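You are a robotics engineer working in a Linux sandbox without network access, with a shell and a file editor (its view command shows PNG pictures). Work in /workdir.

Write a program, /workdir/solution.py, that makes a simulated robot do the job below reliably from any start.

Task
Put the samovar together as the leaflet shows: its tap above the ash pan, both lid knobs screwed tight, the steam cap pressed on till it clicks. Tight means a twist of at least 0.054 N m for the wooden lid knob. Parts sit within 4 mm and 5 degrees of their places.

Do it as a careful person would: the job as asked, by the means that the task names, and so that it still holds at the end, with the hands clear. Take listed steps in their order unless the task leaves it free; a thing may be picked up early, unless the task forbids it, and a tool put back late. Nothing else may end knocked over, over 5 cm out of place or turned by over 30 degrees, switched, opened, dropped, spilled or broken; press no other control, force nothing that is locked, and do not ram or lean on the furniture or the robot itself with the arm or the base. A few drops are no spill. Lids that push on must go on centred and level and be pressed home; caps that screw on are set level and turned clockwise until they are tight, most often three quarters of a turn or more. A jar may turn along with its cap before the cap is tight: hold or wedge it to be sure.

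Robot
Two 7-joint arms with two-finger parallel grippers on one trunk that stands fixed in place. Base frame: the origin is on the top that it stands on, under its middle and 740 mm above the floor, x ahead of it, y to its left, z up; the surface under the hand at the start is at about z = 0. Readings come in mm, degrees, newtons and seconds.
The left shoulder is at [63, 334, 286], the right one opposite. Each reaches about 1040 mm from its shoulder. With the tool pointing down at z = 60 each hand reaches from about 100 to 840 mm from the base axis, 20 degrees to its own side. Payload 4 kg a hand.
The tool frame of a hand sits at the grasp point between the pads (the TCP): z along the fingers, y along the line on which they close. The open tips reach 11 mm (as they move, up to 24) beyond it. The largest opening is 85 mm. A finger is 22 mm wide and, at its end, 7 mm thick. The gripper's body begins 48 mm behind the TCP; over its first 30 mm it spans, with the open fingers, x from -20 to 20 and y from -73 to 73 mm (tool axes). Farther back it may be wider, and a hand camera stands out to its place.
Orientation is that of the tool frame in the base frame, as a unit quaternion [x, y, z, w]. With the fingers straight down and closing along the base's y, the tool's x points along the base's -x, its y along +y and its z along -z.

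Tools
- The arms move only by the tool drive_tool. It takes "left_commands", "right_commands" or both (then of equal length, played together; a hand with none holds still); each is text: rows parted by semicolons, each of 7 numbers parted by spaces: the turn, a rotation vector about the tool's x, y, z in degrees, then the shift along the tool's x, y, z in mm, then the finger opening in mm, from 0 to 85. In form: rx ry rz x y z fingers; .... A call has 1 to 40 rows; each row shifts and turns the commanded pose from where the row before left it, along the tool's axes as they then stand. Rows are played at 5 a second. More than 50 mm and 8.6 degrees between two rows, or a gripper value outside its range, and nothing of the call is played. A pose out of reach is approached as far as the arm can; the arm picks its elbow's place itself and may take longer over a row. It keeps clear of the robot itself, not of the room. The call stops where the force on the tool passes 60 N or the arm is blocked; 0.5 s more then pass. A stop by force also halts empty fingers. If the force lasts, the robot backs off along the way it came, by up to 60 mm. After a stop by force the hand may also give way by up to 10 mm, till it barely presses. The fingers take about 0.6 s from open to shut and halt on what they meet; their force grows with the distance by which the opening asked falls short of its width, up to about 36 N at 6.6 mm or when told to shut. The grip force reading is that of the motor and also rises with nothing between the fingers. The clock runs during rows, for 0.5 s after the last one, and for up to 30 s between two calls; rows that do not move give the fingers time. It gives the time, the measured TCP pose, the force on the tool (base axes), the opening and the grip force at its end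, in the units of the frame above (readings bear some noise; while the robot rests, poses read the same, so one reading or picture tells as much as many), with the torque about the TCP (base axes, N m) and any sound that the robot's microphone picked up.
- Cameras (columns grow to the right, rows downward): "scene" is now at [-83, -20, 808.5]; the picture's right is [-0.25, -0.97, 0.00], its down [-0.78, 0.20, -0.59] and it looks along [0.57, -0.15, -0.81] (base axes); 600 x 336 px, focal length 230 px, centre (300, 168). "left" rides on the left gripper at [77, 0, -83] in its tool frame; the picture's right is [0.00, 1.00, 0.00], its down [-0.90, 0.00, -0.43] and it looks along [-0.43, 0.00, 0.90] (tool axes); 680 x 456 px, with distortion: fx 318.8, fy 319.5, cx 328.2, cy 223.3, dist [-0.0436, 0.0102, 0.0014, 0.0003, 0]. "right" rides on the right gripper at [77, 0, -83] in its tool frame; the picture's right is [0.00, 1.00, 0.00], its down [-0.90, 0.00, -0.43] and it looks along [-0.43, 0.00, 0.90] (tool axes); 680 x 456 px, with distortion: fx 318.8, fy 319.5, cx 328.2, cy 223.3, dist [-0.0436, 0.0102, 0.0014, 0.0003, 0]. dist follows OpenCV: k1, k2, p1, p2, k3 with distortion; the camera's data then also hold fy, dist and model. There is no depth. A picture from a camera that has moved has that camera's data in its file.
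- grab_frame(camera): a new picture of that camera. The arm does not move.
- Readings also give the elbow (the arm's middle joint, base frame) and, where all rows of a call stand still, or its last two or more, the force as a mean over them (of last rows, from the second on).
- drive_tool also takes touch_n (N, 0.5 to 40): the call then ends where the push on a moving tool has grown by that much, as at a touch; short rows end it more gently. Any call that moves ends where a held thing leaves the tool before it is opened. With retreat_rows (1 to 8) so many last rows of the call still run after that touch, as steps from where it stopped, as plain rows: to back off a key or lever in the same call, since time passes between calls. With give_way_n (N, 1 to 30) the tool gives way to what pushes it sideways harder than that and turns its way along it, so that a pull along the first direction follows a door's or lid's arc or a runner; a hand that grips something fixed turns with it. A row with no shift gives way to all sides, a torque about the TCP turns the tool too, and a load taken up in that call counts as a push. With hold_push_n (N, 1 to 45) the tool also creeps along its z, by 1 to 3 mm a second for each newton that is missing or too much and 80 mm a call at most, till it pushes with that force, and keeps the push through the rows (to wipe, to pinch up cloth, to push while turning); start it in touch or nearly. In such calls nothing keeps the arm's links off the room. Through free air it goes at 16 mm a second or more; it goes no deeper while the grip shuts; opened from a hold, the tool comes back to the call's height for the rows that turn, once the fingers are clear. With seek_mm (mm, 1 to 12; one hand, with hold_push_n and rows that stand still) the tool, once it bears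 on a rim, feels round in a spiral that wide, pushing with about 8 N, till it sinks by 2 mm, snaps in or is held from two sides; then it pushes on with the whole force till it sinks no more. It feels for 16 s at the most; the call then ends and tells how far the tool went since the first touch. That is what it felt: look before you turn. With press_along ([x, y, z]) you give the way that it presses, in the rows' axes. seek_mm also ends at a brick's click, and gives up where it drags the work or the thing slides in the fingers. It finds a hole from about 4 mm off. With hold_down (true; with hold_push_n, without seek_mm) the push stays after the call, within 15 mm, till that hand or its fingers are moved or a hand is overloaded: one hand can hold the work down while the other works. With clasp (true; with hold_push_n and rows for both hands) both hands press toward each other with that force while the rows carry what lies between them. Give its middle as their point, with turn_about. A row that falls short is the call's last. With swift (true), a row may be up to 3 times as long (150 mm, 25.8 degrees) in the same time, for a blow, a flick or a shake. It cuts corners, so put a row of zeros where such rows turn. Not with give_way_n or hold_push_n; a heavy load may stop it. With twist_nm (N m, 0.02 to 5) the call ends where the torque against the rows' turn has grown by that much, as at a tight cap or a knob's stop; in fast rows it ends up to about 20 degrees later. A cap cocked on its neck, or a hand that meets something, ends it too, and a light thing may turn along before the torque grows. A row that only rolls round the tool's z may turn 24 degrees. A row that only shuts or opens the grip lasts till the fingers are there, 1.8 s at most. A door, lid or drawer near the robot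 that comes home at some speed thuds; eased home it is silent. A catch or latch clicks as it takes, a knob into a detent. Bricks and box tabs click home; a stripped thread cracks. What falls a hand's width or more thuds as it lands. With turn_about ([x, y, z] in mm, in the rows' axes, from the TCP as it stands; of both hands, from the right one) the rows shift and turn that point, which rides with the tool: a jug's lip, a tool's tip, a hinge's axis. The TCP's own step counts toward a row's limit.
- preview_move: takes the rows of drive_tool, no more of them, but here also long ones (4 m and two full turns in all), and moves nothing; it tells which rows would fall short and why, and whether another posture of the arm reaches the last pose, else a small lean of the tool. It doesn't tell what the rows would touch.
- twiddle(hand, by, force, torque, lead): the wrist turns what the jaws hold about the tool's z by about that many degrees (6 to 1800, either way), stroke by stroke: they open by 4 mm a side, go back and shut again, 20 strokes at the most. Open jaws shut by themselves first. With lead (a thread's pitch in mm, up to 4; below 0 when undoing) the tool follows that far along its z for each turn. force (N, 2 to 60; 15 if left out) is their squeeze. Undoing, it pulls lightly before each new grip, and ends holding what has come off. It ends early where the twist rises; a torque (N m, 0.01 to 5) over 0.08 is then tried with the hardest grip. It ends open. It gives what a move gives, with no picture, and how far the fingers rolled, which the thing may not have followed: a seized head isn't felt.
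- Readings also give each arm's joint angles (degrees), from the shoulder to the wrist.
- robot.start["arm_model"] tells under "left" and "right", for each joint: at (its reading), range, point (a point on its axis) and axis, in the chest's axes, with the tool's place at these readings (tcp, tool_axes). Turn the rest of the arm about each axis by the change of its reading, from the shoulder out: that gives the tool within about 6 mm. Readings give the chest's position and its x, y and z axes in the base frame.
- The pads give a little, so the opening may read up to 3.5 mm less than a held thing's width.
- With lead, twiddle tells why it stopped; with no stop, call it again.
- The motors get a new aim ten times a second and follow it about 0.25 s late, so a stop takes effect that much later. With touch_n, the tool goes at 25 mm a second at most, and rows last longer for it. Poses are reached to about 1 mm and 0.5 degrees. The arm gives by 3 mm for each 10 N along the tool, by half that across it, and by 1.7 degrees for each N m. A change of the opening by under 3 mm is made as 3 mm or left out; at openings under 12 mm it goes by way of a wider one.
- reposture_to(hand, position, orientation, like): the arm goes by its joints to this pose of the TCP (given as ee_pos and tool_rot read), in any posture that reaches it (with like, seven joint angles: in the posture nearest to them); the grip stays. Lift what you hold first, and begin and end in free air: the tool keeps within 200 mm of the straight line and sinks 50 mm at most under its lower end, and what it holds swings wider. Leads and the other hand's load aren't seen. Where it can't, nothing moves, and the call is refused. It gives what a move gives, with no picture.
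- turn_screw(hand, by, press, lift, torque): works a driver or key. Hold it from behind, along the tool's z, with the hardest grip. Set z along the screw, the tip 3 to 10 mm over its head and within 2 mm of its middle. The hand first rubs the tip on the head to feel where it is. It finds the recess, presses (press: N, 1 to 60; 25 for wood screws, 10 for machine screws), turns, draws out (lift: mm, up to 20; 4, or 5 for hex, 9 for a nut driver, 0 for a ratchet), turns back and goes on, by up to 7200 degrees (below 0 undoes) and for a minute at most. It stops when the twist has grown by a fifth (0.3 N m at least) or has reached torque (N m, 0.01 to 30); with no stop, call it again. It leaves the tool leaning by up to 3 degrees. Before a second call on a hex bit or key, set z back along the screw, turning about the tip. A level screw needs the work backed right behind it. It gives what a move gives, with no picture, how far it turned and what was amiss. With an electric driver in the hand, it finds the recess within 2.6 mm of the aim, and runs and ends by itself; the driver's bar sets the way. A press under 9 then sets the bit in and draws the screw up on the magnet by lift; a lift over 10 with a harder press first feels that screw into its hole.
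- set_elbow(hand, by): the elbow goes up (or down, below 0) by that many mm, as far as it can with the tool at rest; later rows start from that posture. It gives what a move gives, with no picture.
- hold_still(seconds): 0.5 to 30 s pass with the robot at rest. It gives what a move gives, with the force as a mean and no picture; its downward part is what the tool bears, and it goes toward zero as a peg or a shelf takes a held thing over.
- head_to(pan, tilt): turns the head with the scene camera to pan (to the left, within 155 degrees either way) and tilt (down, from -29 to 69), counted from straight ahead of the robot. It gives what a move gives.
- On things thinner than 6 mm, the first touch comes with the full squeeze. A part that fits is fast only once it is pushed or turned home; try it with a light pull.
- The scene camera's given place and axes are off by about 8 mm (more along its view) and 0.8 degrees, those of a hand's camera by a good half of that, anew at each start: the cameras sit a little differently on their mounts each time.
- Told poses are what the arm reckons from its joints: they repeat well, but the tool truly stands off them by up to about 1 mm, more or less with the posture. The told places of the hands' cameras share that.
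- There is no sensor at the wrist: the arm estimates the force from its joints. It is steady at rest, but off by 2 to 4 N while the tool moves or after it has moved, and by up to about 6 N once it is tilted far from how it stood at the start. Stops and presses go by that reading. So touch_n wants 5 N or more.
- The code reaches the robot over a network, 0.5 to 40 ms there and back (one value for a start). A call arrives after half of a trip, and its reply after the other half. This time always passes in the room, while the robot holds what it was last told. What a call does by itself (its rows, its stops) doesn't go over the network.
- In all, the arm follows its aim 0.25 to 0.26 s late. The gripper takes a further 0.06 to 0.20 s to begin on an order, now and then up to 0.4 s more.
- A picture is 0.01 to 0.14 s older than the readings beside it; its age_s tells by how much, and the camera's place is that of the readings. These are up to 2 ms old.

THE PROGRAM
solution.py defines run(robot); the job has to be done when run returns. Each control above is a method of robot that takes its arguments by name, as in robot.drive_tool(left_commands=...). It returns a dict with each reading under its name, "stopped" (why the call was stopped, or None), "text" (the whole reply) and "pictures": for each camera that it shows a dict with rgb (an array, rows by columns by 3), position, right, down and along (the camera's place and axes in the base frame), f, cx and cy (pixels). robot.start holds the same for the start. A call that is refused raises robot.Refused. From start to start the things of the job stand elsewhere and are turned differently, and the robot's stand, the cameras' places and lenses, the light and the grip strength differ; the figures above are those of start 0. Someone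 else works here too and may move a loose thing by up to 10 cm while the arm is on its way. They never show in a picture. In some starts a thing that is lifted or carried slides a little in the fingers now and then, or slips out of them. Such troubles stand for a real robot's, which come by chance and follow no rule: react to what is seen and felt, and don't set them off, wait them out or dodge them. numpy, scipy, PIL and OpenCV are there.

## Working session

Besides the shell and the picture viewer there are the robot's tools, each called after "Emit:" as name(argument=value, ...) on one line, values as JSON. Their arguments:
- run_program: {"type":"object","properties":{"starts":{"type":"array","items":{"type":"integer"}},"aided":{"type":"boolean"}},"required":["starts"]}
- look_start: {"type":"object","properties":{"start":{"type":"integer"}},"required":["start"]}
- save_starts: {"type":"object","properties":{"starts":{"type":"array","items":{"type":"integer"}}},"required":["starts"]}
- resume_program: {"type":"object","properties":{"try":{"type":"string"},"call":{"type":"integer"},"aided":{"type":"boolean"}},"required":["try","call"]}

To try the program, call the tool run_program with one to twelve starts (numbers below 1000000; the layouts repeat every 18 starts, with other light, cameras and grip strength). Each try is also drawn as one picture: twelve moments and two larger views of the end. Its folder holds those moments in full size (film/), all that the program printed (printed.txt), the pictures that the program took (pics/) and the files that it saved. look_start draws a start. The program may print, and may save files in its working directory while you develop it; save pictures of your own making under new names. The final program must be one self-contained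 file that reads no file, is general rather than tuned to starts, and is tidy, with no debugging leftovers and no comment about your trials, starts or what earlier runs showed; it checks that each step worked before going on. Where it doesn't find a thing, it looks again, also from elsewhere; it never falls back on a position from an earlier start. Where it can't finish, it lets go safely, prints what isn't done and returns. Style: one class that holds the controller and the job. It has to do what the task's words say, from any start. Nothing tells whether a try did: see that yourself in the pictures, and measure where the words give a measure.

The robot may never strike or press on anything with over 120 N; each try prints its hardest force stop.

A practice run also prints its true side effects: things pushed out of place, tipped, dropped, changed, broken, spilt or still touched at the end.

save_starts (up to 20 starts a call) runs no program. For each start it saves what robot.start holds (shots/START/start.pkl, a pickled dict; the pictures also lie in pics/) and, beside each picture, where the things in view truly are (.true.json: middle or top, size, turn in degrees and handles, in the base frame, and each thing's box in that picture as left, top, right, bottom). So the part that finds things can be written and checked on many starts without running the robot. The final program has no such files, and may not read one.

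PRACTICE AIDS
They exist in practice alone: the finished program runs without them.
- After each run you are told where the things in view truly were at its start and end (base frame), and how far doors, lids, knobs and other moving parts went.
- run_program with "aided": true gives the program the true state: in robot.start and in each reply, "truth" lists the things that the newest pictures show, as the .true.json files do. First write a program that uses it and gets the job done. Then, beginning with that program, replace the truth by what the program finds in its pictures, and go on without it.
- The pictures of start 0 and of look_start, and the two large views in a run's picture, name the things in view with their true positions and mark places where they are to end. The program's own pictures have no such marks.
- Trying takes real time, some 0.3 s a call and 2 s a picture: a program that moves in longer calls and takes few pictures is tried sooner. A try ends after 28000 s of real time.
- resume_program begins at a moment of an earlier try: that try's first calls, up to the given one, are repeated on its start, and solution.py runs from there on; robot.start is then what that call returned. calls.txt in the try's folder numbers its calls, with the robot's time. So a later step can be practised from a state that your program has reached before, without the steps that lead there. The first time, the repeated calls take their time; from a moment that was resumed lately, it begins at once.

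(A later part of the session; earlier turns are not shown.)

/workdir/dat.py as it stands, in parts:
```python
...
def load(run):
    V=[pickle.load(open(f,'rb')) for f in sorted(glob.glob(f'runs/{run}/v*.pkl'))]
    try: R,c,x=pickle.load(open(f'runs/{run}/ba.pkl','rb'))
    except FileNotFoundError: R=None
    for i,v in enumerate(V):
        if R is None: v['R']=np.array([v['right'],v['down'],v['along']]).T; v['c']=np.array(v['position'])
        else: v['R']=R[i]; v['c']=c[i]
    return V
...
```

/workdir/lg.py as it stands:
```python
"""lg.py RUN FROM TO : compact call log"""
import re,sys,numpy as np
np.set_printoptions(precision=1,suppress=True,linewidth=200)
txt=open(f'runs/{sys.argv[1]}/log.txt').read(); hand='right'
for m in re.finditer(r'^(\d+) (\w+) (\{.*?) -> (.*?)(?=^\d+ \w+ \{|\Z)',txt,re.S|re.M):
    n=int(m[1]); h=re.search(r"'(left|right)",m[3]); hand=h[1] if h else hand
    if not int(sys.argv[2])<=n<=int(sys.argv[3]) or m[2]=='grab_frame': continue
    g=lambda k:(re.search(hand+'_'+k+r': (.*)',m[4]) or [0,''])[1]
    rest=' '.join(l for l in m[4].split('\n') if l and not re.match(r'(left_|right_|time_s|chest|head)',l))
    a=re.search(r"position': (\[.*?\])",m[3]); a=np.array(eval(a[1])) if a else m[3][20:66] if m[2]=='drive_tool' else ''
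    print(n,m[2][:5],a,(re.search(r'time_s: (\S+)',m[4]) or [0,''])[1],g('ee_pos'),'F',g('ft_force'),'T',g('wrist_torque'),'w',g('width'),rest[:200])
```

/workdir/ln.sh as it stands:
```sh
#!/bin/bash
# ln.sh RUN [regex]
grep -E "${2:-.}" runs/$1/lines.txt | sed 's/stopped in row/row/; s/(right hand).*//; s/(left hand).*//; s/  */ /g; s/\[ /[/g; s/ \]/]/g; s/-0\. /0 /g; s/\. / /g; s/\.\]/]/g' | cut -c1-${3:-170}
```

Emit:
run_program(starts=[205,209,211,212,213,214,215,216,217,218,219,221], aided=true)

```text
start 205: the program ran to its end; ended at 1029 s after 511 calls; force stops 0; side effects: none; picture: runs/029_start205/film.png
truly, at the start (base frame, mm): samovar foot middle [472.0, -209.0, 42.0], turned 88.0 degrees; fire grate middle [626.0, -457.0, 22.0], turned 88.0 degrees; samovar boiler middle [466.0, -427.0, 71.0], turned 88.0 degrees; flue pipe middle [402.0, -562.0, 83.0], turned 88.0 degrees; boiler lid middle [435.0, 15.0, 19.0], turned 90.0 degrees; teapot crown middle [565.0, -10.0, 29.0], turned 90.0 degrees; porcelain teapot middle [510.0, 170.0, 41.0], turned 180.0 degrees; tea strainer middle [635.0, 150.0, 29.0], turned 90.0 degrees; teapot lid middle [389.0, 170.0, 23.0], turned 90.0 degrees; ash pan middle [628.0, -352.0, 21.0], turned 88.0 degrees; tap plug middle [499.0, -568.0, 35.0], turned 88.0 degrees; wooden lid knob middle [640.0, -35.0, 21.0], turned 90.0 degrees; wooden lid knob middle [640.0, 20.0, 21.0], turned 90.0 degrees; steam cap middle [640.0, 75.0, 17.0], turned 90.0 degrees; boiler board middle [518.0, -453.0, 11.0], turned 88.0 degrees; teapot board middle [515.0, 90.0, 4.0], turned 90.0 degrees
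truly, at the end (base frame, mm): samovar foot middle [472.0, -209.0, 42.0], turned 88.0 degrees; fire grate middle [472.0, -209.0, 76.0], turned 124.0 degrees; samovar boiler middle [498.0, -210.0, 135.0], turned 88.0 degrees; flue pipe middle [471.0, -209.0, 167.0], turned 148.0 degrees; boiler lid middle [472.0, -209.0, 201.0], turned 87.0 degrees; teapot crown middle [472.0, -209.0, 249.0], turned 58.0 degrees; porcelain teapot middle [472.0, -208.0, 295.0], turned 87.0 degrees; tea strainer middle [471.0, -209.0, 317.0], turned 57.0 degrees; teapot lid middle [471.0, -210.0, 346.0], turned 58.0 degrees; ash pan middle [491.0, -210.0, 33.0], turned 88.0 degrees; wooden lid knob middle [470.0, -256.0, 216.0], turned 23.0 degrees; wooden lid knob middle [474.0, -162.0, 216.0], turned 109.0 degrees; steam cap middle [428.0, -207.0, 212.0], turned 62.0 degrees; teal t-shirt middle [184.0, -661.0, 31.0], its own corners (two of the hem, then the upper outer ends) [[150.0, -633.0, 2.0], [208.0, -644.0, 1.0], [270.0, -629.0, 1.0], [136.0, -698.0, 1.0]], the middle of its top edge [241.0, -676.0, 22.0], 20% lying open; boiler board middle [518.0, -453.0, 11.0], turned 88.0 degrees
The samovar is assembled.

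start 209: the program ran to its end; ended at 1131 s after 572 calls; force stops 0; side effects: none; picture: runs/029_start209/film.png
truly, at the start (base frame, mm): samovar foot middle [516.0, -187.0, 42.0], turned 87.0 degrees; fire grate middle [613.0, -456.0, 22.0], turned 89.0 degrees; samovar boiler middle [453.0, -430.0, 71.0], turned 89.0 degrees; flue pipe middle [392.0, -566.0, 83.0], turned 89.0 degrees; boiler lid middle [435.0, 15.0, 19.0], turned 90.0 degrees; teapot crown middle [565.0, -10.0, 29.0], turned 90.0 degrees; porcelain teapot middle [510.0, 170.0, 41.0], turned 180.0 degrees; tea strainer middle [635.0, 150.0, 29.0], turned 90.0 degrees; teapot lid middle [389.0, 170.0, 23.0], turned 90.0 degrees; ash pan middle [613.0, -351.0, 21.0], turned 89.0 degrees; tap plug middle [489.0, -570.0, 35.0], turned 89.0 degrees; wooden lid knob middle [640.0, -35.0, 21.0], turned 90.0 degrees; wooden lid knob middle [640.0, 20.0, 21.0], turned 90.0 degrees; steam cap middle [640.0, 75.0, 17.0], turned 90.0 degrees; boiler board middle [505.0, -455.0, 11.0], turned 89.0 degrees; samovar leaflet middle [227.0, 57.0, 133.0], turned 89.0 degrees
truly, at the end (base frame, mm): samovar foot middle [516.0, -187.0, 42.0], turned 87.0 degrees; fire grate middle [516.0, -187.0, 76.0], turned 122.0 degrees; samovar boiler middle [542.0, -187.0, 135.0], turned 86.0 degrees; flue pipe middle [515.0, -186.0, 167.0], turned 143.0 degrees; boiler lid middle [515.0, -186.0, 201.0], turned 88.0 degrees; teapot crown middle [514.0, -186.0, 249.0], turned 59.0 degrees; porcelain teapot middle [515.0, -186.0, 295.0], turned 89.0 degrees; tea strainer middle [514.0, -186.0, 317.0], turned 59.0 degrees; teapot lid middle [514.0, -186.0, 346.0], turned 59.0 degrees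; ash pan middle [534.0, -188.0, 33.0], turned 87.0 degrees; wooden lid knob middle [514.0, -233.0, 216.0], turned 21.0 degrees; wooden lid knob middle [516.0, -139.0, 216.0], turned 110.0 degrees; steam cap middle [471.0, -184.0, 212.0], turned 20.0 degrees; teal t-shirt middle [184.0, -661.0, 31.0], its own corners (two of the hem, then the upper outer ends) [[150.0, -633.0, 2.0], [208.0, -644.0, 1.0], [270.0, -629.0, 1.0], [136.0, -698.0, 1.0]], the middle of its top edge [241.0, -676.0, 22.0], 20% lying open; boiler board middle [505.0, -455.0, 11.0], turned 89.0 degrees
The samovar is assembled.

start 211: the program ran to its end; ended at 1095 s after 548 calls; force stops 0; side effects: none; picture: runs/029_start211/film.png
truly, at the start (base frame, mm): samovar foot middle [474.0, -192.0, 42.0], turned 101.0 degrees; fire grate middle [628.0, -447.0, 22.0], turned 91.0 degrees; samovar boiler middle [466.0, -425.0, 71.0], turned 91.0 degrees; flue pipe middle [410.0, -564.0, 83.0], turned 91.0 degrees; boiler lid middle [448.0, 21.0, 19.0], turned 93.0 degrees; teapot crown middle [579.0, 2.0, 29.0], turned 93.0 degrees; porcelain teapot middle [517.0, 179.0, 41.0], turned -177.0 degrees; tea strainer middle [642.0, 165.0, 29.0], turned 93.0 degrees; teapot lid middle [396.0, 174.0, 23.0], turned 93.0 degrees; ash pan middle [624.0, -342.0, 21.0], turned 91.0 degrees; tap plug middle [507.0, -565.0, 35.0], turned 91.0 degrees; wooden lid knob middle [655.0, -20.0, 21.0], turned 93.0 degrees; wooden lid knob middle [653.0, 35.0, 21.0], turned 93.0 degrees; steam cap middle [651.0, 90.0, 17.0], turned 93.0 degrees; teapot board middle [525.0, 100.0, 4.0], turned 93.0 degrees; boiler board middle [520.0, -449.0, 11.0], turned 91.0 degrees
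truly, at the end (base frame, mm): samovar foot middle [474.0, -192.0, 42.0], turned 101.0 degrees; fire grate middle [474.0, -191.0, 76.0], turned 136.0 degrees; samovar boiler middle [500.0, -187.0, 135.0], turned 100.0 degrees; flue pipe middle [473.0, -191.0, 167.0], turned 131.0 degrees; boiler lid middle [474.0, -191.0, 201.0], turned 101.0 degrees; teapot crown middle [473.0, -191.0, 249.0], turned 74.0 degrees; porcelain teapot middle [472.0, -191.0, 295.0], turned 101.0 degrees; tea strainer middle [471.0, -191.0, 317.0], turned 74.0 degrees; teapot lid middle [471.0, -191.0, 346.0], turned 44.0 degrees; ash pan middle [493.0, -189.0, 33.0], turned 101.0 degrees; wooden lid knob middle [483.0, -237.0, 216.0], turned 37.0 degrees; wooden lid knob middle [465.0, -145.0, 216.0], turned 33.0 degrees; steam cap middle [431.0, -200.0, 212.0], turned 31.0 degrees; teal t-shirt middle [184.0, -661.0, 31.0], its own corners (two of the hem, then the upper outer ends) [[150.0, -633.0, 2.0], [208.0, -644.0, 1.0], [270.0, -629.0, 1.0], [136.0, -698.0, 1.0]], the middle of its top edge [241.0, -676.0, 22.0], 20% lying open; boiler board middle [520.0, -449.0, 11.0], turned 91.0 degrees
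The samovar is assembled.

start 212: the program ran to its end; ended at 738 s after 421 calls; force stops 0; side effects: none; picture: runs/029_start212/film.png
truly, at the start (base frame, mm): samovar foot middle [496.0, -201.0, 42.0], turned 83.0 degrees; fire grate middle [619.0, -459.0, 22.0], turned 89.0 degrees; samovar boiler middle [459.0, -430.0, 71.0], turned 89.0 degrees; flue pipe middle [397.0, -566.0, 83.0], turned 89.0 degrees; boiler lid middle [435.0, 15.0, 19.0], turned 90.0 degrees; teapot crown middle [565.0, -10.0, 29.0], turned 90.0 degrees; porcelain teapot middle [510.0, 170.0, 41.0], turned 180.0 degrees; tea strainer middle [635.0, 150.0, 29.0], turned 90.0 degrees; teapot lid middle [389.0, 170.0, 23.0], turned 90.0 degrees; ash pan middle [621.0, -354.0, 21.0], turned 89.0 degrees; tap plug middle [494.0, -571.0, 35.0], turned 89.0 degrees; wooden lid knob middle [640.0, -35.0, 21.0], turned 90.0 degrees; wooden lid knob middle [640.0, 20.0, 21.0], turned 90.0 degrees; steam cap middle [640.0, 75.0, 17.0], turned 90.0 degrees; teapot board middle [515.0, 90.0, 4.0], turned 90.0 degrees; boiler board middle [511.0, -457.0, 11.0], turned 89.0 degrees
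truly, at the end (base frame, mm): samovar foot middle [485.0, -192.0, 42.0], turned 82.0 degrees; fire grate middle [486.0, -192.0, 76.0], turned 110.0 degrees; samovar boiler middle [282.0, -250.0, 58.0], turned -53.0 degrees; flue pipe middle [397.0, -566.0, 83.0], turned 89.0 degrees; boiler lid middle [435.0, 15.0, 19.0], turned 90.0 degrees; teapot crown middle [565.0, -10.0, 29.0], turned 90.0 degrees; porcelain teapot middle [510.0, 170.0, 41.0], turned 180.0 degrees; tea strainer middle [635.0, 150.0, 29.0], turned 90.0 degrees; teapot lid middle [389.0, 170.0, 23.0], turned 90.0 degrees; ash pan middle [504.0, -194.0, 33.0], turned 83.0 degrees; tap plug middle [270.0, -311.0, 30.0], turned -74.0 degrees; wooden lid knob middle [640.0, -35.0, 21.0], turned 90.0 degrees; wooden lid knob middle [640.0, 20.0, 21.0], turned 90.0 degrees; steam cap middle [640.0, 75.0, 17.0], turned 90.0 degrees; teal t-shirt middle [184.0, -661.0, 31.0], its own corners (two of the hem, then the upper outer ends) [[150.0, -633.0, 2.0], [208.0, -644.0, 1.0], [270.0, -629.0, 1.0], [136.0, -698.0, 1.0]], the middle of its top edge [241.0, -676.0, 22.0], 20% lying open; boiler board middle [511.0, -457.0, 11.0], turned 89.0 degrees
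Setback with the alignment: it is not where it was.
Stopped: the boiler cannot be found.
Not done: the flue pipe is not on, the lid is not on, the steam cap is not on, the left knob is not on, the right knob is not on, the crown is not on, the teapot is not on, the strainer is not on, the teapot lid is not on, the tap plug is turned.

start 213: the program ran to its end; ended at 642 s after 359 calls; force stops 0; side effects: none; picture: runs/029_start213/film.png
truly, at the start (base frame, mm): samovar foot middle [505.0, -216.0, 42.0], turned 91.0 degrees; fire grate middle [610.0, -456.0, 22.0], turned 91.0 degrees; samovar boiler middle [449.0, -434.0, 71.0], turned 91.0 degrees; flue pipe middle [392.0, -572.0, 83.0], turned 91.0 degrees; boiler lid middle [448.0, 12.0, 19.0], turned 90.0 degrees; teapot crown middle [578.0, -13.0, 29.0], turned 90.0 degrees; porcelain teapot middle [523.0, 167.0, 41.0], turned -180.0 degrees; tea strainer middle [648.0, 147.0, 29.0], turned 90.0 degrees; teapot lid middle [402.0, 167.0, 23.0], turned 90.0 degrees; ash pan middle [608.0, -351.0, 21.0], turned 91.0 degrees; tap plug middle [489.0, -573.0, 35.0], turned 91.0 degrees; wooden lid knob middle [653.0, -38.0, 21.0], turned 90.0 degrees; wooden lid knob middle [653.0, 17.0, 21.0], turned 90.0 degrees; steam cap middle [653.0, 72.0, 17.0], turned 90.0 degrees; teapot board middle [528.0, 87.0, 4.0], turned 90.0 degrees; boiler board middle [502.0, -458.0, 11.0], turned 91.0 degrees
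truly, at the end (base frame, mm): samovar foot middle [505.0, -216.0, 42.0], turned 91.0 degrees; samovar boiler middle [531.0, -217.0, 135.0], turned 90.0 degrees; flue pipe middle [484.0, -449.0, 32.0], turned 143.0 degrees; boiler lid middle [448.0, 12.0, 19.0], turned 90.0 degrees; teapot crown middle [578.0, -13.0, 29.0], turned 90.0 degrees; porcelain teapot middle [523.0, 167.0, 41.0], turned -180.0 degrees; tea strainer middle [648.0, 147.0, 29.0], turned 90.0 degrees; teapot lid middle [402.0, 167.0, 23.0], turned 90.0 degrees; ash pan middle [524.0, -216.0, 33.0], turned 91.0 degrees; wooden lid knob middle [653.0, -38.0, 21.0], turned 90.0 degrees; wooden lid knob middle [653.0, 17.0, 21.0], turned 90.0 degrees; steam cap middle [653.0, 72.0, 17.0], turned 90.0 degrees; teal t-shirt middle [184.0, -661.0, 31.0], its own corners (two of the hem, then the upper outer ends) [[150.0, -633.0, 2.0], [208.0, -644.0, 1.0], [270.0, -629.0, 1.0], [136.0, -698.0, 1.0]], the middle of its top edge [241.0, -676.0, 22.0], 20% lying open; boiler board middle [502.0, -458.0, 11.0], turned 91.0 degrees
Setback with the grate: it slipped out of the fingers.
Setback with the grate: it slipped out of the fingers.
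Setback with the flue pipe: it slipped out of the fingers.
Stopped: the flue pipe cannot be found.
Not done: the flue pipe is not on, the lid is not on, the steam cap is not on, the left knob is not on, the right knob is not on, the crown is not on, the teapot is not on, the strainer is not on, the teapot lid is not on.

start 214: the program ran to its end; ended at 1073 s after 534 calls; force stops 0; side effects: none; picture: runs/029_start214/film.png
truly, at the start (base frame, mm): samovar foot middle [514.0, -176.0, 42.0], turned 109.0 degrees; fire grate middle [618.0, -460.0, 22.0], turned 92.0 degrees; samovar boiler middle [457.0, -439.0, 71.0], turned 92.0 degrees; flue pipe middle [402.0, -578.0, 83.0], turned 92.0 degrees; boiler lid middle [433.0, 20.0, 19.0], turned 89.0 degrees; teapot crown middle [563.0, -8.0, 29.0], turned 89.0 degrees; porcelain teapot middle [512.0, 173.0, 41.0], turned 179.0 degrees; tea strainer middle [636.0, 150.0, 29.0], turned 89.0 degrees; teapot lid middle [391.0, 176.0, 23.0], turned 89.0 degrees; ash pan middle [614.0, -355.0, 21.0], turned 92.0 degrees; tap plug middle [499.0, -578.0, 35.0], turned 92.0 degrees; wooden lid knob middle [637.0, -35.0, 21.0], turned 89.0 degrees; wooden lid knob middle [638.0, 20.0, 21.0], turned 89.0 degrees; steam cap middle [640.0, 75.0, 17.0], turned 89.0 degrees; boiler board middle [511.0, -463.0, 11.0], turned 92.0 degrees; samovar leaflet middle [238.0, 151.0, 133.0], turned 90.0 degrees
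truly, at the end (base frame, mm): samovar foot middle [514.0, -176.0, 42.0], turned 109.0 degrees; fire grate middle [514.0, -176.0, 76.0], turned 109.0 degrees; samovar boiler middle [540.0, -166.0, 135.0], turned 108.0 degrees; flue pipe middle [514.0, -174.0, 167.0], turned 137.0 degrees; boiler lid middle [515.0, -174.0, 201.0], turned 110.0 degrees; teapot crown middle [514.0, -174.0, 249.0], turned 78.0 degrees; porcelain teapot middle [514.0, -174.0, 295.0], turned 109.0 degrees; tea strainer middle [512.0, -174.0, 317.0], turned 78.0 degrees; teapot lid middle [512.0, -174.0, 346.0], turned 48.0 degrees; ash pan middle [532.0, -170.0, 33.0], turned 109.0 degrees; tap plug middle [604.0, -145.0, 128.0], turned 108.0 degrees; wooden lid knob middle [530.0, -219.0, 216.0], turned 44.0 degrees; wooden lid knob middle [499.0, -130.0, 216.0], turned 42.0 degrees; steam cap middle [473.0, -189.0, 212.0], turned 41.0 degrees; teal t-shirt middle [184.0, -661.0, 31.0], its own corners (two of the hem, then the upper outer ends) [[150.0, -633.0, 2.0], [208.0, -644.0, 1.0], [270.0, -629.0, 1.0], [136.0, -698.0, 1.0]], the middle of its top edge [241.0, -676.0, 22.0], 20% lying open; boiler board middle [511.0, -463.0, 11.0], turned 92.0 degrees
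The samovar is assembled.

start 215: the program ran to its end; ended at 1185 s after 608 calls; force stops 0; side effects: none; picture: runs/029_start215/film.png
truly, at the start (base frame, mm): samovar foot middle [499.0, -180.0, 42.0], turned 57.0 degrees; fire grate middle [623.0, -450.0, 22.0], turned 90.0 degrees; samovar boiler middle [462.0, -425.0, 71.0], turned 90.0 degrees; flue pipe middle [403.0, -562.0, 83.0], turned 90.0 degrees; boiler lid middle [427.0, 24.0, 19.0], turned 88.0 degrees; teapot crown middle [556.0, -6.0, 29.0], turned 88.0 degrees; porcelain teapot middle [508.0, 176.0, 41.0], turned 178.0 degrees; tea strainer middle [632.0, 152.0, 29.0], turned 88.0 degrees; teapot lid middle [387.0, 181.0, 23.0], turned 88.0 degrees; ash pan middle [622.0, -345.0, 21.0], turned 90.0 degrees; tap plug middle [500.0, -565.0, 35.0], turned 90.0 degrees; wooden lid knob middle [630.0, -33.0, 21.0], turned 88.0 degrees; wooden lid knob middle [632.0, 22.0, 21.0], turned 88.0 degrees; steam cap middle [635.0, 76.0, 17.0], turned 88.0 degrees; teapot board middle [510.0, 96.0, 4.0], turned 88.0 degrees; boiler board middle [515.0, -450.0, 11.0], turned 90.0 degrees
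truly, at the end (base frame, mm): samovar foot middle [499.0, -180.0, 42.0], turned 57.0 degrees; fire grate middle [499.0, -180.0, 76.0], turned 129.0 degrees; samovar boiler middle [522.0, -194.0, 135.0], turned 56.0 degrees; boiler lid middle [499.0, -179.0, 201.0], turned 57.0 degrees; teapot crown middle [499.0, -179.0, 249.0], turned 85.0 degrees; porcelain teapot middle [499.0, -178.0, 295.0], turned 57.0 degrees; tea strainer middle [497.0, -178.0, 317.0], turned 84.0 degrees; teapot lid middle [497.0, -179.0, 346.0], turned 55.0 degrees; ash pan middle [515.0, -190.0, 33.0], turned 57.0 degrees; wooden lid knob middle [474.0, -219.0, 216.0], turned 167.0 degrees; wooden lid knob middle [524.0, -140.0, 216.0], turned 85.0 degrees; steam cap middle [462.0, -155.0, 212.0], turned -11.0 degrees; teal t-shirt middle [184.0, -661.0, 31.0], its own corners (two of the hem, then the upper outer ends) [[150.0, -633.0, 2.0], [208.0, -644.0, 1.0], [270.0, -629.0, 1.0], [136.0, -698.0, 1.0]], the middle of its top edge [241.0, -676.0, 22.0], 20% lying open; boiler board middle [515.0, -450.0, 11.0], turned 90.0 degrees
Setback with the grate: it is not where it was.
The samovar is assembled.

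start 216: the program ran to its end; ended at 1147 s after 575 calls; force stops 0; side effects: none; picture: runs/029_start216/film.png
truly, at the start (base frame, mm): samovar foot middle [506.0, -165.0, 42.0], turned 58.0 degrees; fire grate middle [609.0, -456.0, 22.0], turned 89.0 degrees; samovar boiler middle [449.0, -428.0, 71.0], turned 89.0 degrees; flue pipe middle [388.0, -564.0, 83.0], turned 89.0 degrees; boiler lid middle [445.0, 39.0, 19.0], turned 90.0 degrees; teapot crown middle [575.0, 13.0, 29.0], turned 90.0 degrees; porcelain teapot middle [521.0, 193.0, 41.0], turned 180.0 degrees; tea strainer middle [646.0, 172.0, 29.0], turned 90.0 degrees; teapot lid middle [400.0, 194.0, 23.0], turned 90.0 degrees; ash pan middle [610.0, -351.0, 21.0], turned 89.0 degrees; tap plug middle [485.0, -569.0, 35.0], turned 89.0 degrees; wooden lid knob middle [650.0, -13.0, 21.0], turned 90.0 degrees; wooden lid knob middle [650.0, 42.0, 21.0], turned 90.0 degrees; steam cap middle [651.0, 97.0, 17.0], turned 90.0 degrees; boiler board middle [501.0, -454.0, 11.0], turned 89.0 degrees; samovar leaflet middle [206.0, 71.0, 133.0], turned 93.0 degrees
truly, at the end (base frame, mm): samovar foot middle [505.0, -165.0, 42.0], turned 58.0 degrees; fire grate middle [504.0, -165.0, 76.0], turned 129.0 degrees; samovar boiler middle [528.0, -179.0, 135.0], turned 57.0 degrees; flue pipe middle [505.0, -164.0, 167.0], turned 143.0 degrees; boiler lid middle [506.0, -164.0, 201.0], turned 57.0 degrees; teapot crown middle [505.0, -165.0, 249.0], turned 87.0 degrees; porcelain teapot middle [506.0, -164.0, 295.0], turned 58.0 degrees; tea strainer middle [507.0, -162.0, 317.0], turned 57.0 degrees; teapot lid middle [507.0, -162.0, 346.0], turned 57.0 degrees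; ash pan middle [521.0, -175.0, 33.0], turned 58.0 degrees; tap plug middle [585.0, -216.0, 128.0], turned 57.0 degrees; wooden lid knob middle [481.0, -204.0, 216.0], turned 29.0 degrees; wooden lid knob middle [532.0, -125.0, 216.0], turned 93.0 degrees; steam cap middle [469.0, -140.0, 212.0], turned 126.0 degrees; teal t-shirt middle [184.0, -661.0, 31.0], its own corners (two of the hem, then the upper outer ends) [[150.0, -633.0, 2.0], [208.0, -644.0, 1.0], [270.0, -629.0, 1.0], [136.0, -698.0, 1.0]], the middle of its top edge [241.0, -676.0, 22.0], 20% lying open; boiler board middle [502.0, -454.0, 11.0], turned 89.0 degrees
Setback with the boiler: it has turned in the fingers.
Setback with the boiler: it slipped out of the fingers.
The samovar is assembled.

start 217: the program ran to its end; ended at 1236 s after 642 calls; force stops 0; side effects: none; picture: runs/029_start217/film.png
truly, at the start (base frame, mm): samovar foot middle [503.0, -195.0, 42.0], turned 73.0 degrees; fire grate middle [608.0, -451.0, 22.0], turned 91.0 degrees; samovar boiler middle [447.0, -428.0, 71.0], turned 91.0 degrees; flue pipe middle [389.0, -566.0, 83.0], turned 91.0 degrees; boiler lid middle [439.0, 22.0, 19.0], turned 89.0 degrees; teapot crown middle [568.0, -4.0, 29.0], turned 89.0 degrees; porcelain teapot middle [515.0, 176.0, 41.0], turned 179.0 degrees; tea strainer middle [640.0, 155.0, 29.0], turned 89.0 degrees; teapot lid middle [394.0, 177.0, 23.0], turned 89.0 degrees; ash pan middle [605.0, -346.0, 21.0], turned 91.0 degrees; tap plug middle [486.0, -568.0, 35.0], turned 91.0 degrees; wooden lid knob middle [643.0, -30.0, 21.0], turned 89.0 degrees; wooden lid knob middle [644.0, 25.0, 21.0], turned 89.0 degrees; steam cap middle [644.0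, 80.0, 17.0], turned 89.0 degrees; boiler board middle [500.0, -453.0, 11.0], turned 91.0 degrees; samovar leaflet middle [228.0, 56.0, 133.0], turned 89.0 degrees
truly, at the end (base frame, mm): samovar foot middle [503.0, -195.0, 42.0], turned 73.0 degrees; samovar boiler middle [528.0, -203.0, 135.0], turned 73.0 degrees; flue pipe middle [502.0, -195.0, 167.0], turned 162.0 degrees; boiler lid middle [501.0, -195.0, 201.0], turned 72.0 degrees; teapot crown middle [502.0, -195.0, 249.0], turned 72.0 degrees; porcelain teapot middle [502.0, -195.0, 295.0], turned 72.0 degrees; tea strainer middle [501.0, -195.0, 317.0], turned 71.0 degrees; teapot lid middle [501.0, -196.0, 346.0], turned 42.0 degrees; wooden lid knob middle [487.0, -240.0, 216.0], turned -115.0 degrees; wooden lid knob middle [515.0, -150.0, 216.0], turned 97.0 degrees; teal t-shirt middle [184.0, -661.0, 31.0], its own corners (two of the hem, then the upper outer ends) [[150.0, -633.0, 2.0], [208.0, -644.0, 1.0], [270.0, -629.0, 1.0], [136.0, -698.0, 1.0]], the middle of its top edge [241.0, -676.0, 22.0], 20% lying open; boiler board middle [500.0, -453.0, 11.0], turned 91.0 degrees
Setback with the left knob: nothing bears it.
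Setback with the left knob: it is not where it was.
The samovar is assembled.

start 218: the program ran to its end; ended at 691 s after 465 calls; force stops 0; side effects: none; picture: runs/029_start218/film.png
truly, at the start (base frame, mm): samovar foot middle [474.0, -212.0, 42.0], turned 100.0 degrees; fire grate middle [614.0, -462.0, 22.0], turned 90.0 degrees; samovar boiler middle [453.0, -437.0, 71.0], turned 90.0 degrees; flue pipe middle [394.0, -575.0, 83.0], turned 90.0 degrees; boiler lid middle [443.0, 16.0, 19.0], turned 90.0 degrees; teapot crown middle [573.0, -9.0, 29.0], turned 90.0 degrees; porcelain teapot middle [519.0, 171.0, 41.0], turned 180.0 degrees; tea strainer middle [643.0, 151.0, 29.0], turned 90.0 degrees; teapot lid middle [397.0, 171.0, 23.0], turned 90.0 degrees; ash pan middle [613.0, -357.0, 21.0], turned 90.0 degrees; tap plug middle [491.0, -577.0, 35.0], turned 90.0 degrees; wooden lid knob middle [648.0, -34.0, 21.0], turned 90.0 degrees; wooden lid knob middle [648.0, 21.0, 21.0], turned 90.0 degrees; steam cap middle [648.0, 76.0, 17.0], turned 90.0 degrees; boiler board middle [506.0, -462.0, 11.0], turned 90.0 degrees; teapot board middle [523.0, 91.0, 4.0], turned 90.0 degrees
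truly, at the end (base frame, mm): samovar foot middle [474.0, -212.0, 42.0], turned 100.0 degrees; fire grate middle [474.0, -212.0, 76.0], turned 136.0 degrees; samovar boiler middle [500.0, -209.0, 135.0], turned 99.0 degrees; flue pipe middle [473.0, -214.0, 167.0], turned 167.0 degrees; boiler lid middle [557.0, -128.0, 21.0], turned 85.0 degrees; teapot crown middle [573.0, -9.0, 29.0], turned 90.0 degrees; porcelain teapot middle [519.0, 171.0, 41.0], turned 180.0 degrees; tea strainer middle [643.0, 151.0, 29.0], turned 90.0 degrees; teapot lid middle [397.0, 171.0, 23.0], turned 90.0 degrees; ash pan middle [492.0, -209.0, 33.0], turned 100.0 degrees; tap plug middle [567.0, -198.0, 128.0], turned 100.0 degrees; wooden lid knob middle [648.0, -34.0, 21.0], turned 90.0 degrees; wooden lid knob middle [648.0, 21.0, 21.0], turned 90.0 degrees; steam cap middle [648.0, 76.0, 17.0], turned 90.0 degrees; teal t-shirt middle [184.0, -661.0, 31.0], its own corners (two of the hem, then the upper outer ends) [[150.0, -633.0, 2.0], [208.0, -644.0, 1.0], [270.0, -629.0, 1.0], [136.0, -698.0, 1.0]], the middle of its top edge [241.0, -676.0, 22.0], 20% lying open; boiler board middle [506.0, -462.0, 11.0], turned 90.0 degrees
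Setback with the flue pipe: it slipped out of the fingers.
Setback with the lid: it slipped out of the fingers.
Setback with the lid: there is no clear way.
Setback with the lid: there is no clear way.
Setback with the lid: there is no clear way.
Setback with the lid: there is no clear way.
Setback with the lid: there is no clear way.
Setback with the lid: there is no clear way.
Setback with the lid: there is no clear way.
Setback with the lid: there is no clear way.
Setback with the lid: there is no clear way.
Setback with the lid: there is no clear way.
Setback with the lid: there is no clear way.
Stopped: too many setbacks with the lid.
Not done: the lid is not on, the steam cap is not on, the left knob is not on, the right knob is not on, the crown is not on, the teapot is not on, the strainer is not on, the teapot lid is not on.

start 219: the program ran to its end; ended at 1037 s after 536 calls; force stops 0; side effects: none; picture: runs/029_start219/film.png
truly, at the start (base frame, mm): samovar foot middle [511.0, -157.0, 42.0], turned 94.0 degrees; fire grate middle [616.0, -458.0, 22.0], turned 88.0 degrees; samovar boiler middle [456.0, -427.0, 71.0], turned 88.0 degrees; flue pipe middle [392.0, -562.0, 83.0], turned 88.0 degrees; boiler lid middle [435.0, 15.0, 19.0], turned 90.0 degrees; teapot crown middle [565.0, -10.0, 29.0], turned 90.0 degrees; porcelain teapot middle [510.0, 170.0, 41.0], turned 180.0 degrees; tea strainer middle [635.0, 150.0, 29.0], turned 90.0 degrees; teapot lid middle [389.0, 170.0, 23.0], turned 90.0 degrees; ash pan middle [619.0, -353.0, 21.0], turned 88.0 degrees; tap plug middle [489.0, -568.0, 35.0], turned 88.0 degrees; wooden lid knob middle [640.0, -35.0, 21.0], turned 90.0 degrees; wooden lid knob middle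 [640.0, 20.0, 21.0], turned 90.0 degrees; steam cap middle [640.0, 75.0, 17.0], turned 90.0 degrees; boiler board middle [508.0, -454.0, 11.0], turned 88.0 degrees; samovar leaflet middle [235.0, 95.0, 133.0], turned 88.0 degrees
truly, at the end (base frame, mm): samovar foot middle [511.0, -156.0, 42.0], turned 94.0 degrees; fire grate middle [511.0, -156.0, 76.0], turned 129.0 degrees; samovar boiler middle [537.0, -155.0, 135.0], turned 93.0 degrees; flue pipe middle [510.0, -156.0, 167.0], turned 152.0 degrees; boiler lid middle [511.0, -156.0, 201.0], turned 94.0 degrees; teapot crown middle [510.0, -156.0, 249.0], turned 63.0 degrees; porcelain teapot middle [510.0, -156.0, 295.0], turned 93.0 degrees; tea strainer middle [509.0, -156.0, 317.0], turned 93.0 degrees; teapot lid middle [508.0, -156.0, 346.0], turned 64.0 degrees; ash pan middle [530.0, -155.0, 33.0], turned 94.0 degrees; wooden lid knob middle [514.0, -203.0, 216.0], turned 28.0 degrees; wooden lid knob middle [507.0, -109.0, 216.0], turned 114.0 degrees; steam cap middle [467.0, -159.0, 212.0], turned 25.0 degrees; teal t-shirt middle [184.0, -661.0, 31.0], its own corners (two of the hem, then the upper outer ends) [[150.0, -633.0, 2.0], [208.0, -644.0, 1.0], [270.0, -629.0, 1.0], [136.0, -698.0, 1.0]], the middle of its top edge [241.0, -676.0, 22.0], 20% lying open; boiler board middle [508.0, -454.0, 11.0], turned 88.0 degrees
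The samovar is assembled.

start 221: the program ran to its end; ended at 1190 s after 585 calls; force stops 0; side effects: none; picture: runs/029_start221/film.png
truly, at the start (base frame, mm): samovar foot middle [378.0, 84.0, 42.0], turned 56.0 degrees; fire grate middle [268.0, -197.0, 22.0], turned 46.0 degrees; samovar boiler middle [171.0, -66.0, 71.0], turned 46.0 degrees; flue pipe middle [33.0, -122.0, 83.0], turned 46.0 degrees; boiler lid middle [469.0, 257.0, 19.0], turned 52.0 degrees; teapot crown middle [556.0, 157.0, 29.0], turned 52.0 degrees; porcelain teapot middle [624.0, 332.0, 41.0], turned 142.0 degrees; tea strainer middle [710.0, 239.0, 29.0], turned 52.0 degrees; teapot lid middle [529.0, 407.0, 23.0], turned 52.0 degrees; ash pan middle [341.0, -121.0, 21.0], turned 46.0 degrees; tap plug middle [100.0, -192.0, 35.0], turned 46.0 degrees; wooden lid knob middle [599.0, 91.0, 21.0], turned 52.0 degrees; wooden lid knob middle [634.0, 134.0, 21.0], turned 52.0 degrees; steam cap middle [668.0, 177.0, 17.0], turned 52.0 degrees; teapot board middle [579.0, 267.0, 4.0], turned 52.0 degrees; boiler board middle [191.0, -121.0, 11.0], turned 46.0 degrees
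truly, at the end (base frame, mm): samovar foot middle [378.0, 84.0, 42.0], turned 56.0 degrees; samovar boiler middle [400.0, 70.0, 135.0], turned 56.0 degrees; flue pipe middle [378.0, 85.0, 167.0], turned 100.0 degrees; boiler lid middle [378.0, 85.0, 201.0], turned 55.0 degrees; teapot crown middle [378.0, 85.0, 249.0], turned 18.0 degrees; porcelain teapot middle [377.0, 86.0, 295.0], turned 56.0 degrees; tea strainer middle [377.0, 86.0, 317.0], turned 14.0 degrees; teapot lid middle [378.0, 86.0, 346.0], turned 18.0 degrees; ash pan middle [393.0, 73.0, 33.0], turned 56.0 degrees; tap plug middle [456.0, 32.0, 128.0], turned 55.0 degrees; wooden lid knob middle [351.0, 47.0, 216.0], turned 33.0 degrees; wooden lid knob middle [405.0, 124.0, 216.0], turned -11.0 degrees; steam cap middle [342.0, 111.0, 212.0], turned -14.0 degrees; samovar leaflet middle [374.0, 519.0, 133.0], turned 43.0 degrees
Setback with the grate: it slipped out of the fingers.
Setback with the teapot: it is not where it was.
The samovar is assembled.
```

```bash
cd /workdir; ./ln.sh 029_start212 "." 170 | tail -42
```

```text
158 confirm tap plug 0.00/0 [0 0 0] y0.0 t0.0 err [0.2 -2.1 0] 3.8 t0
165 review boiler 0.56/967 [-0.2 0.1 0] y1.9 t0.2 err [0.1 0.4 0.3] 0.3 t0
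165 review foot 0.71/254 [0.1 0.3 -0.1] y-0.1 t0.0 err [-0.4 0.2 -0.1] -0.3 t0
165 review boiler 0.55/968 [-0.2 -0.5 0] y2.0 t0.0 err [0.1 0.2 0.3] 0.4 t0
165 review tap plug 0.54/104 [-0.1 -0.6 0.1] y-2.7 t0.0 err [0.1 0.4 0.1] 3.0 t0
165 REVIEW t257 boiler 2.7/2 tap plug -0.7/-4
173 inspect tap plug 0.51/111 [-0.4 -0.2 -0] y-2.2 t0.6 err [-0.3 0.2 0.5] 0.8 t0
181 review boiler 0.54/973 [0 0.2 0.1] y-0.1 t0.2 err [0.1 0.5 0.4] 0.3 t0
181 review foot 0.71/245 [0.1 -0.2 -0.1] y-0.1 t0.0 err [-0.4 0.3 -0.1] -0.5 t0
181 review boiler 0.54/975 [0 -0.1 0] y0.1 t0.0 err [0.1 0.2 0.3] 0.4 t0
181 review tap plug 0.55/110 [0.3 0.3 0.1] y-0.5 t0.0 err [0.1 0.5 0.1] 0.3 t0
181 REVIEW t281 boiler 2.8/2 tap plug -3.2/-4
181 TURN boiler 2.8
184 reach_for boiler 0.52/182 [0.1 -0.6 -0] y-0.2 t0.0 err [0.2 -0.4 0.3] 0.1 t0
190 turned True
190 TURN tap plug -6.1
190 PLAN tap plug t299 right gc 0.0 turn 0 spin 0 cost 8.9
193 reach_for tap plug 0.26/78 [1.6 -8.8 0] y-0.3 t0.0 
193 SETBACK alignment it is not where it was
206 search 4 t320 missing ['boiler'] []
215 search 8 t335 missing ['boiler'] []
224 search 12 t350 missing ['boiler'] []
233 search 16 t368 missing ['boiler'] []
242 search 16 t387 missing ['boiler'] []
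251 search 16 t406 missing ['boiler'] []
264 search 16 t434 missing ['boiler'] []
273 search 16 t452 missing ['boiler'] []
285 search 16 t476 missing ['boiler'] []
298 search 16 t500 missing ['boiler'] []
307 search 16 t516 missing ['boiler'] []
319 search 4 t539 missing ['boiler'] []
328 search 8 t554 missing ['boiler'] []
337 search 12 t569 missing ['boiler'] []
346 search 16 t586 missing ['boiler'] []
355 search 16 t604 missing ['boiler'] []
364 search 16 t623 missing ['boiler'] []
376 search 16 t649 missing ['boiler'] []
385 search 16 t666 missing ['boiler'] []
397 search 16 t690 missing ['boiler'] []
410 search 16 t714 missing ['boiler'] []
419 search 16 t730 missing ['boiler'] []
421 end t738 wall {'drive_tool': 377, 'reposture_to': 176, 'grab_frame': 148} cpu 135 MB 410
```

View /workdir/runs/029_start212/film.png

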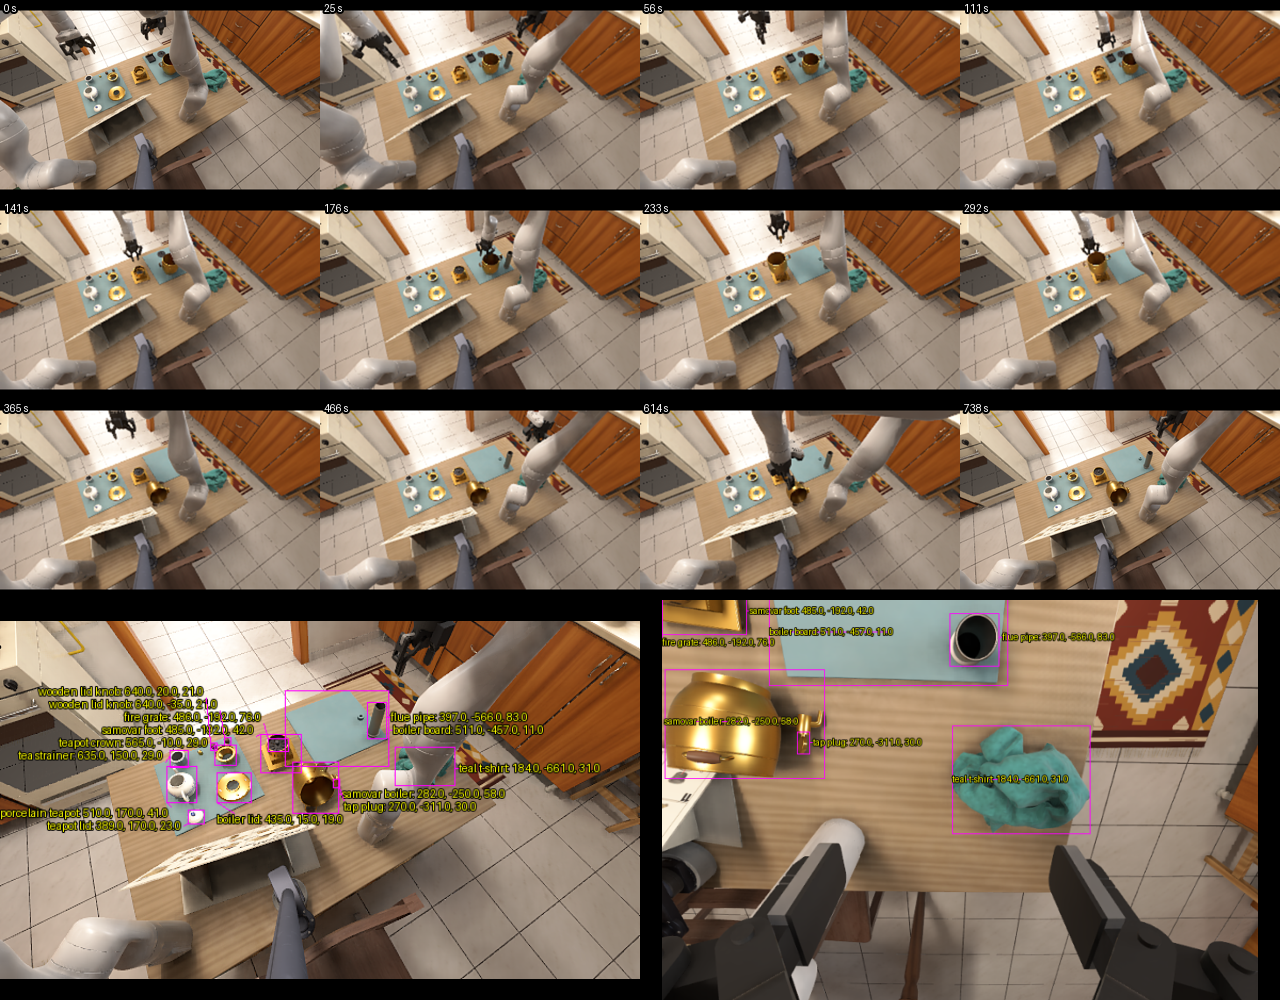

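```bash
cd /workdir && python lg.py 029_start212 182 197 | cut -c1-420; grep -n "^18[3-9] \|^19[0-3] " -A14 runs/029_start212/log.txt | grep -i "heard\|stopped\|force stop" | head
```

```text
182 repos [ 617.9 -210.3  242.3] 284.2 [618.2, -210.3, 242.2] F [-0.3, -1.5, -0.1] T [0.12, 0.02, 0.05] w 36.4 
183 drive 0.000 0.000 0.000 0.000 0.000 0.000 28.500'} 285.1 [618.0, -210.1, 242.3] F [0.9, -0.5, -0.8] T [0.01, 0.23, -0.02] w 28.3 right joints allow a turn about the tool's z of: [180.0, -210.0]
185 drive 0.012 0.000 0.070 0.915 0.349 4.929 28.500;0.0 286.5 [617.7, -210.8, 227.5] F [0.7, -2.4, -0.9] T [0.42, -0.02, 0.01] w 28.3 right joints allow a turn about the tool's z of: [180.0, -210.0]
186 drive 0.000 -0.000 0.000 0.840 -0.000 4.764 28.500;0 291.8 [616.8, -211.0, 115.5] F [1.2, 0.0, 1.1] T [0.17, 0.17, 0.19] w 28.3 right joints allow a turn about the tool's z of: [180.0, -220.0]
187 drive 0.179 0.000 1.016 -0.020 2.212 0.003 28.500;0. 293.9 [614.4, -225.5, 115.3] F [1.1, -0.1, -0.1] T [0.14, 0.23, 0.02] w 28.3 right joints allow a turn about the tool's z of: [180.0, -220.0]
188 drive -0.201 -0.000 -1.137 -0.025 -2.475 0.004 28.50 295.4 [616.5, -216.5, 115.6] F [0.6, -2.0, -1.0] T [0.26, -0.07, 0.08] w 28.3 right joints allow a turn about the tool's z of: [180.0, -220.0]
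189 drive -0.000 -0.000 0.000 0.000 0.000 -7.500 28.500; 296.9 [621.6, -217.2, 144.8] F [-0.3, -0.7, -2.6] T [-0.14, 0.08, -0.15] w 28.3 right joints allow a turn about the tool's z of: [180.0, -220.0]
190 drive -0.000 -0.000 0.000 -2.220 0.000 -12.591 28.50 298.6 [621.9, -217.1, 208.8] F [0.8, -1.2, -1.7] T [0.17, 0.27, -0.06] w 28.3 right joints allow a turn about the tool's z of: [180.0, -210.0]
191 repos [ 589.6 -213.7  200. ] 300.5 [588.8, -213.9, 200.0] F [1.7, -2.9, 0.2] T [0.41, 0.08, -0.06] w 28.3 
192 drive 0.000 0.000 0.000 0.000 0.000 0.000 41.800'} 301.4 [589.7, -213.6, 200.0] F [1.9, -3.1, -0.3] T [0.43, 0.15, -0.11] w 41.6 right joints allow a turn about the tool's z of: [190.0, -240.0]
194 drive -0.000 0.000 0.000 0.000 -0.000 -7.500 41.800; 303.1 [589.7, -213.7, 230.0] F [2.0, -1.5, -2.5] T [0.2, 0.3, -0.19] w 41.6 right joints allow a turn about the tool's z of: [180.0, -240.0]
195 drive -0.000 0.000 0.000 0.000 0.000 -10.900 41.800; 304.2 [590.0, -213.7, 251.9] F [0.0, -1.6, -2.0] T [0.07, -0.16, -0.17] w 41.6 right joints allow a turn about the tool's z of: [180.0, -230.0]
196 drive -0.018 -0.061 0.040 0.174 0.520 -19.964 41.800 305.6 [589.7, -216.1, 312.1] F [1.0, -0.3, -2.4] T [0.11, 0.1, 0.0] w 41.6 right joints allow a turn about the tool's z of: [170.0, -220.0]
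197 drive 0.000 0.000 7.768 0.000 0.000 0.000 85.000;0.0 308.8 [589.4, -214.7, 311.3] F [0.6, -2.9, -0.9] T [0.5, -0.05, 0.1] w 84.7 right joints allow a turn about the tool's z of: [70.0, -320.0]
```

```bash
cd /workdir && cat v2.py && python v2.py 029_start212 184 193
```

```text
"""v2.py RUN n n n ... : the plain pictures, upright"""
from off import *
import sys
V=load_run(sys.argv[1],[int(a) for a in sys.argv[2:]]); ims=[]
for n,v in V.items():
    im=cv2.resize(v.rgb[::-1,::-1,::-1].copy(),None,fx=.68,fy=.68,interpolation=cv2.INTER_AREA); cv2.putText(im,str(n),(2,12),0,.45,(0,0,255)); ims.append(im)
show(ims)
```

```bash
cd /workdir && grep -n "^18[6-9] \|^19[0-3] " runs/029_start212/log.txt | cut -c1-200; sed -n "$(grep -n '^186 ' runs/029_start212/log.txt | cut -d: -f1),$(grep -n '^191 ' runs/029_start212/log.txt | cut -d: -f1)p" runs/029_start212/log.txt | grep -i "heard\|touch\|sound" ; python - <<'EOF'
import pickle
S=pickle.load(open('runs/029_start212/shots.pkl','rb'))
for s in S:
    if 176<s['n']<200: print(s['n'],[(t['name'][-6:],t['centre'],t['yaw'],t['tilt']) for t in s['truth'] if t['name'] in('samovar boiler','tap plug','samovar foot')])
EOF
```

```text
2846:186 drive_tool {'right_commands': '0.000 -0.000 0.000 0.840 -0.000 4.764 28.500;0.000 -0.000 0.000 0.840 -0.000 4.764 28.500;0.000 -0.000 0.000 0.840 -0.000 4.764 28.500;0.000 -0.000 0.000 0.840 
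2867:187 drive_tool {'right_commands': '0.179 0.000 1.016 -0.020 2.212 0.003 28.500;0.179 0.000 1.016 -0.020 2.212 0.003 28.500;0.179 0.000 1.016 -0.020 2.212 0.003 28.500;0.179 0.000 1.016 -0.020 2.2
2888:188 drive_tool {'right_commands': '-0.201 -0.000 -1.137 -0.025 -2.475 0.004 28.500;-0.201 -0.000 -1.137 -0.025 -2.475 0.004 28.500;-0.201 -0.000 -1.137 -0.025 -2.475 0.004 28.500;-0.201 -0.000 -1
2909:189 drive_tool {'right_commands': '-0.000 -0.000 0.000 0.000 0.000 -7.500 28.500;-0.000 -0.000 0.000 0.000 0.000 -7.500 28.500;-0.000 -0.000 0.000 0.000 0.000 -7.500 28.500;-0.000 -0.000 0.000 0.
2930:190 drive_tool {'right_commands': '-0.000 -0.000 0.000 -2.220 0.000 -12.591 28.500;-0.000 -0.000 0.000 -2.220 0.000 -12.591 28.500;-0.000 -0.000 0.000 -2.220 0.000 -12.591 28.500;-0.000 -0.000 0.
2951:191 reposture_to {'hand': 'right', 'position': [589.6473876425662, -213.73869198351716, 199.9595304167911], 'like': [12.380473389704747, 36.39335568966442, 0.0, 75.07545562396325, 1.0355999222610
2971:192 drive_tool {'right_commands': '0.000 0.000 0.000 0.000 0.000 0.000 41.800'} -> time_s: 301.4
2994:193 grab_frame {'camera': 'right'} -> 
177 [('r foot', [496.0, -201.0, 42.0], 83.0, 0), ('boiler', [523.0, -203.0, 135.0], 85.0, 0), ('p plug', [590.0, -209.0, 128.0], 79.0, 0)]
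181 [('r foot', [496.0, -201.0, 42.0], 83.0, 0), ('boiler', [523.0, -203.0, 135.0], 85.0, 0), ('p plug', [590.0, -209.0, 128.0], 79.0, 0)]
184 [('r foot', [496.0, -201.0, 42.0], 83.0, 0), ('boiler', [523.0, -203.0, 135.0], 85.0, 0), ('p plug', [590.0, -209.0, 128.0], 79.0, 0)]
193 [('r foot', [485.0, -192.0, 42.0], 82.0, 0), ('boiler', [282.0, -250.0, 58.0], -53.0, 66)]
```

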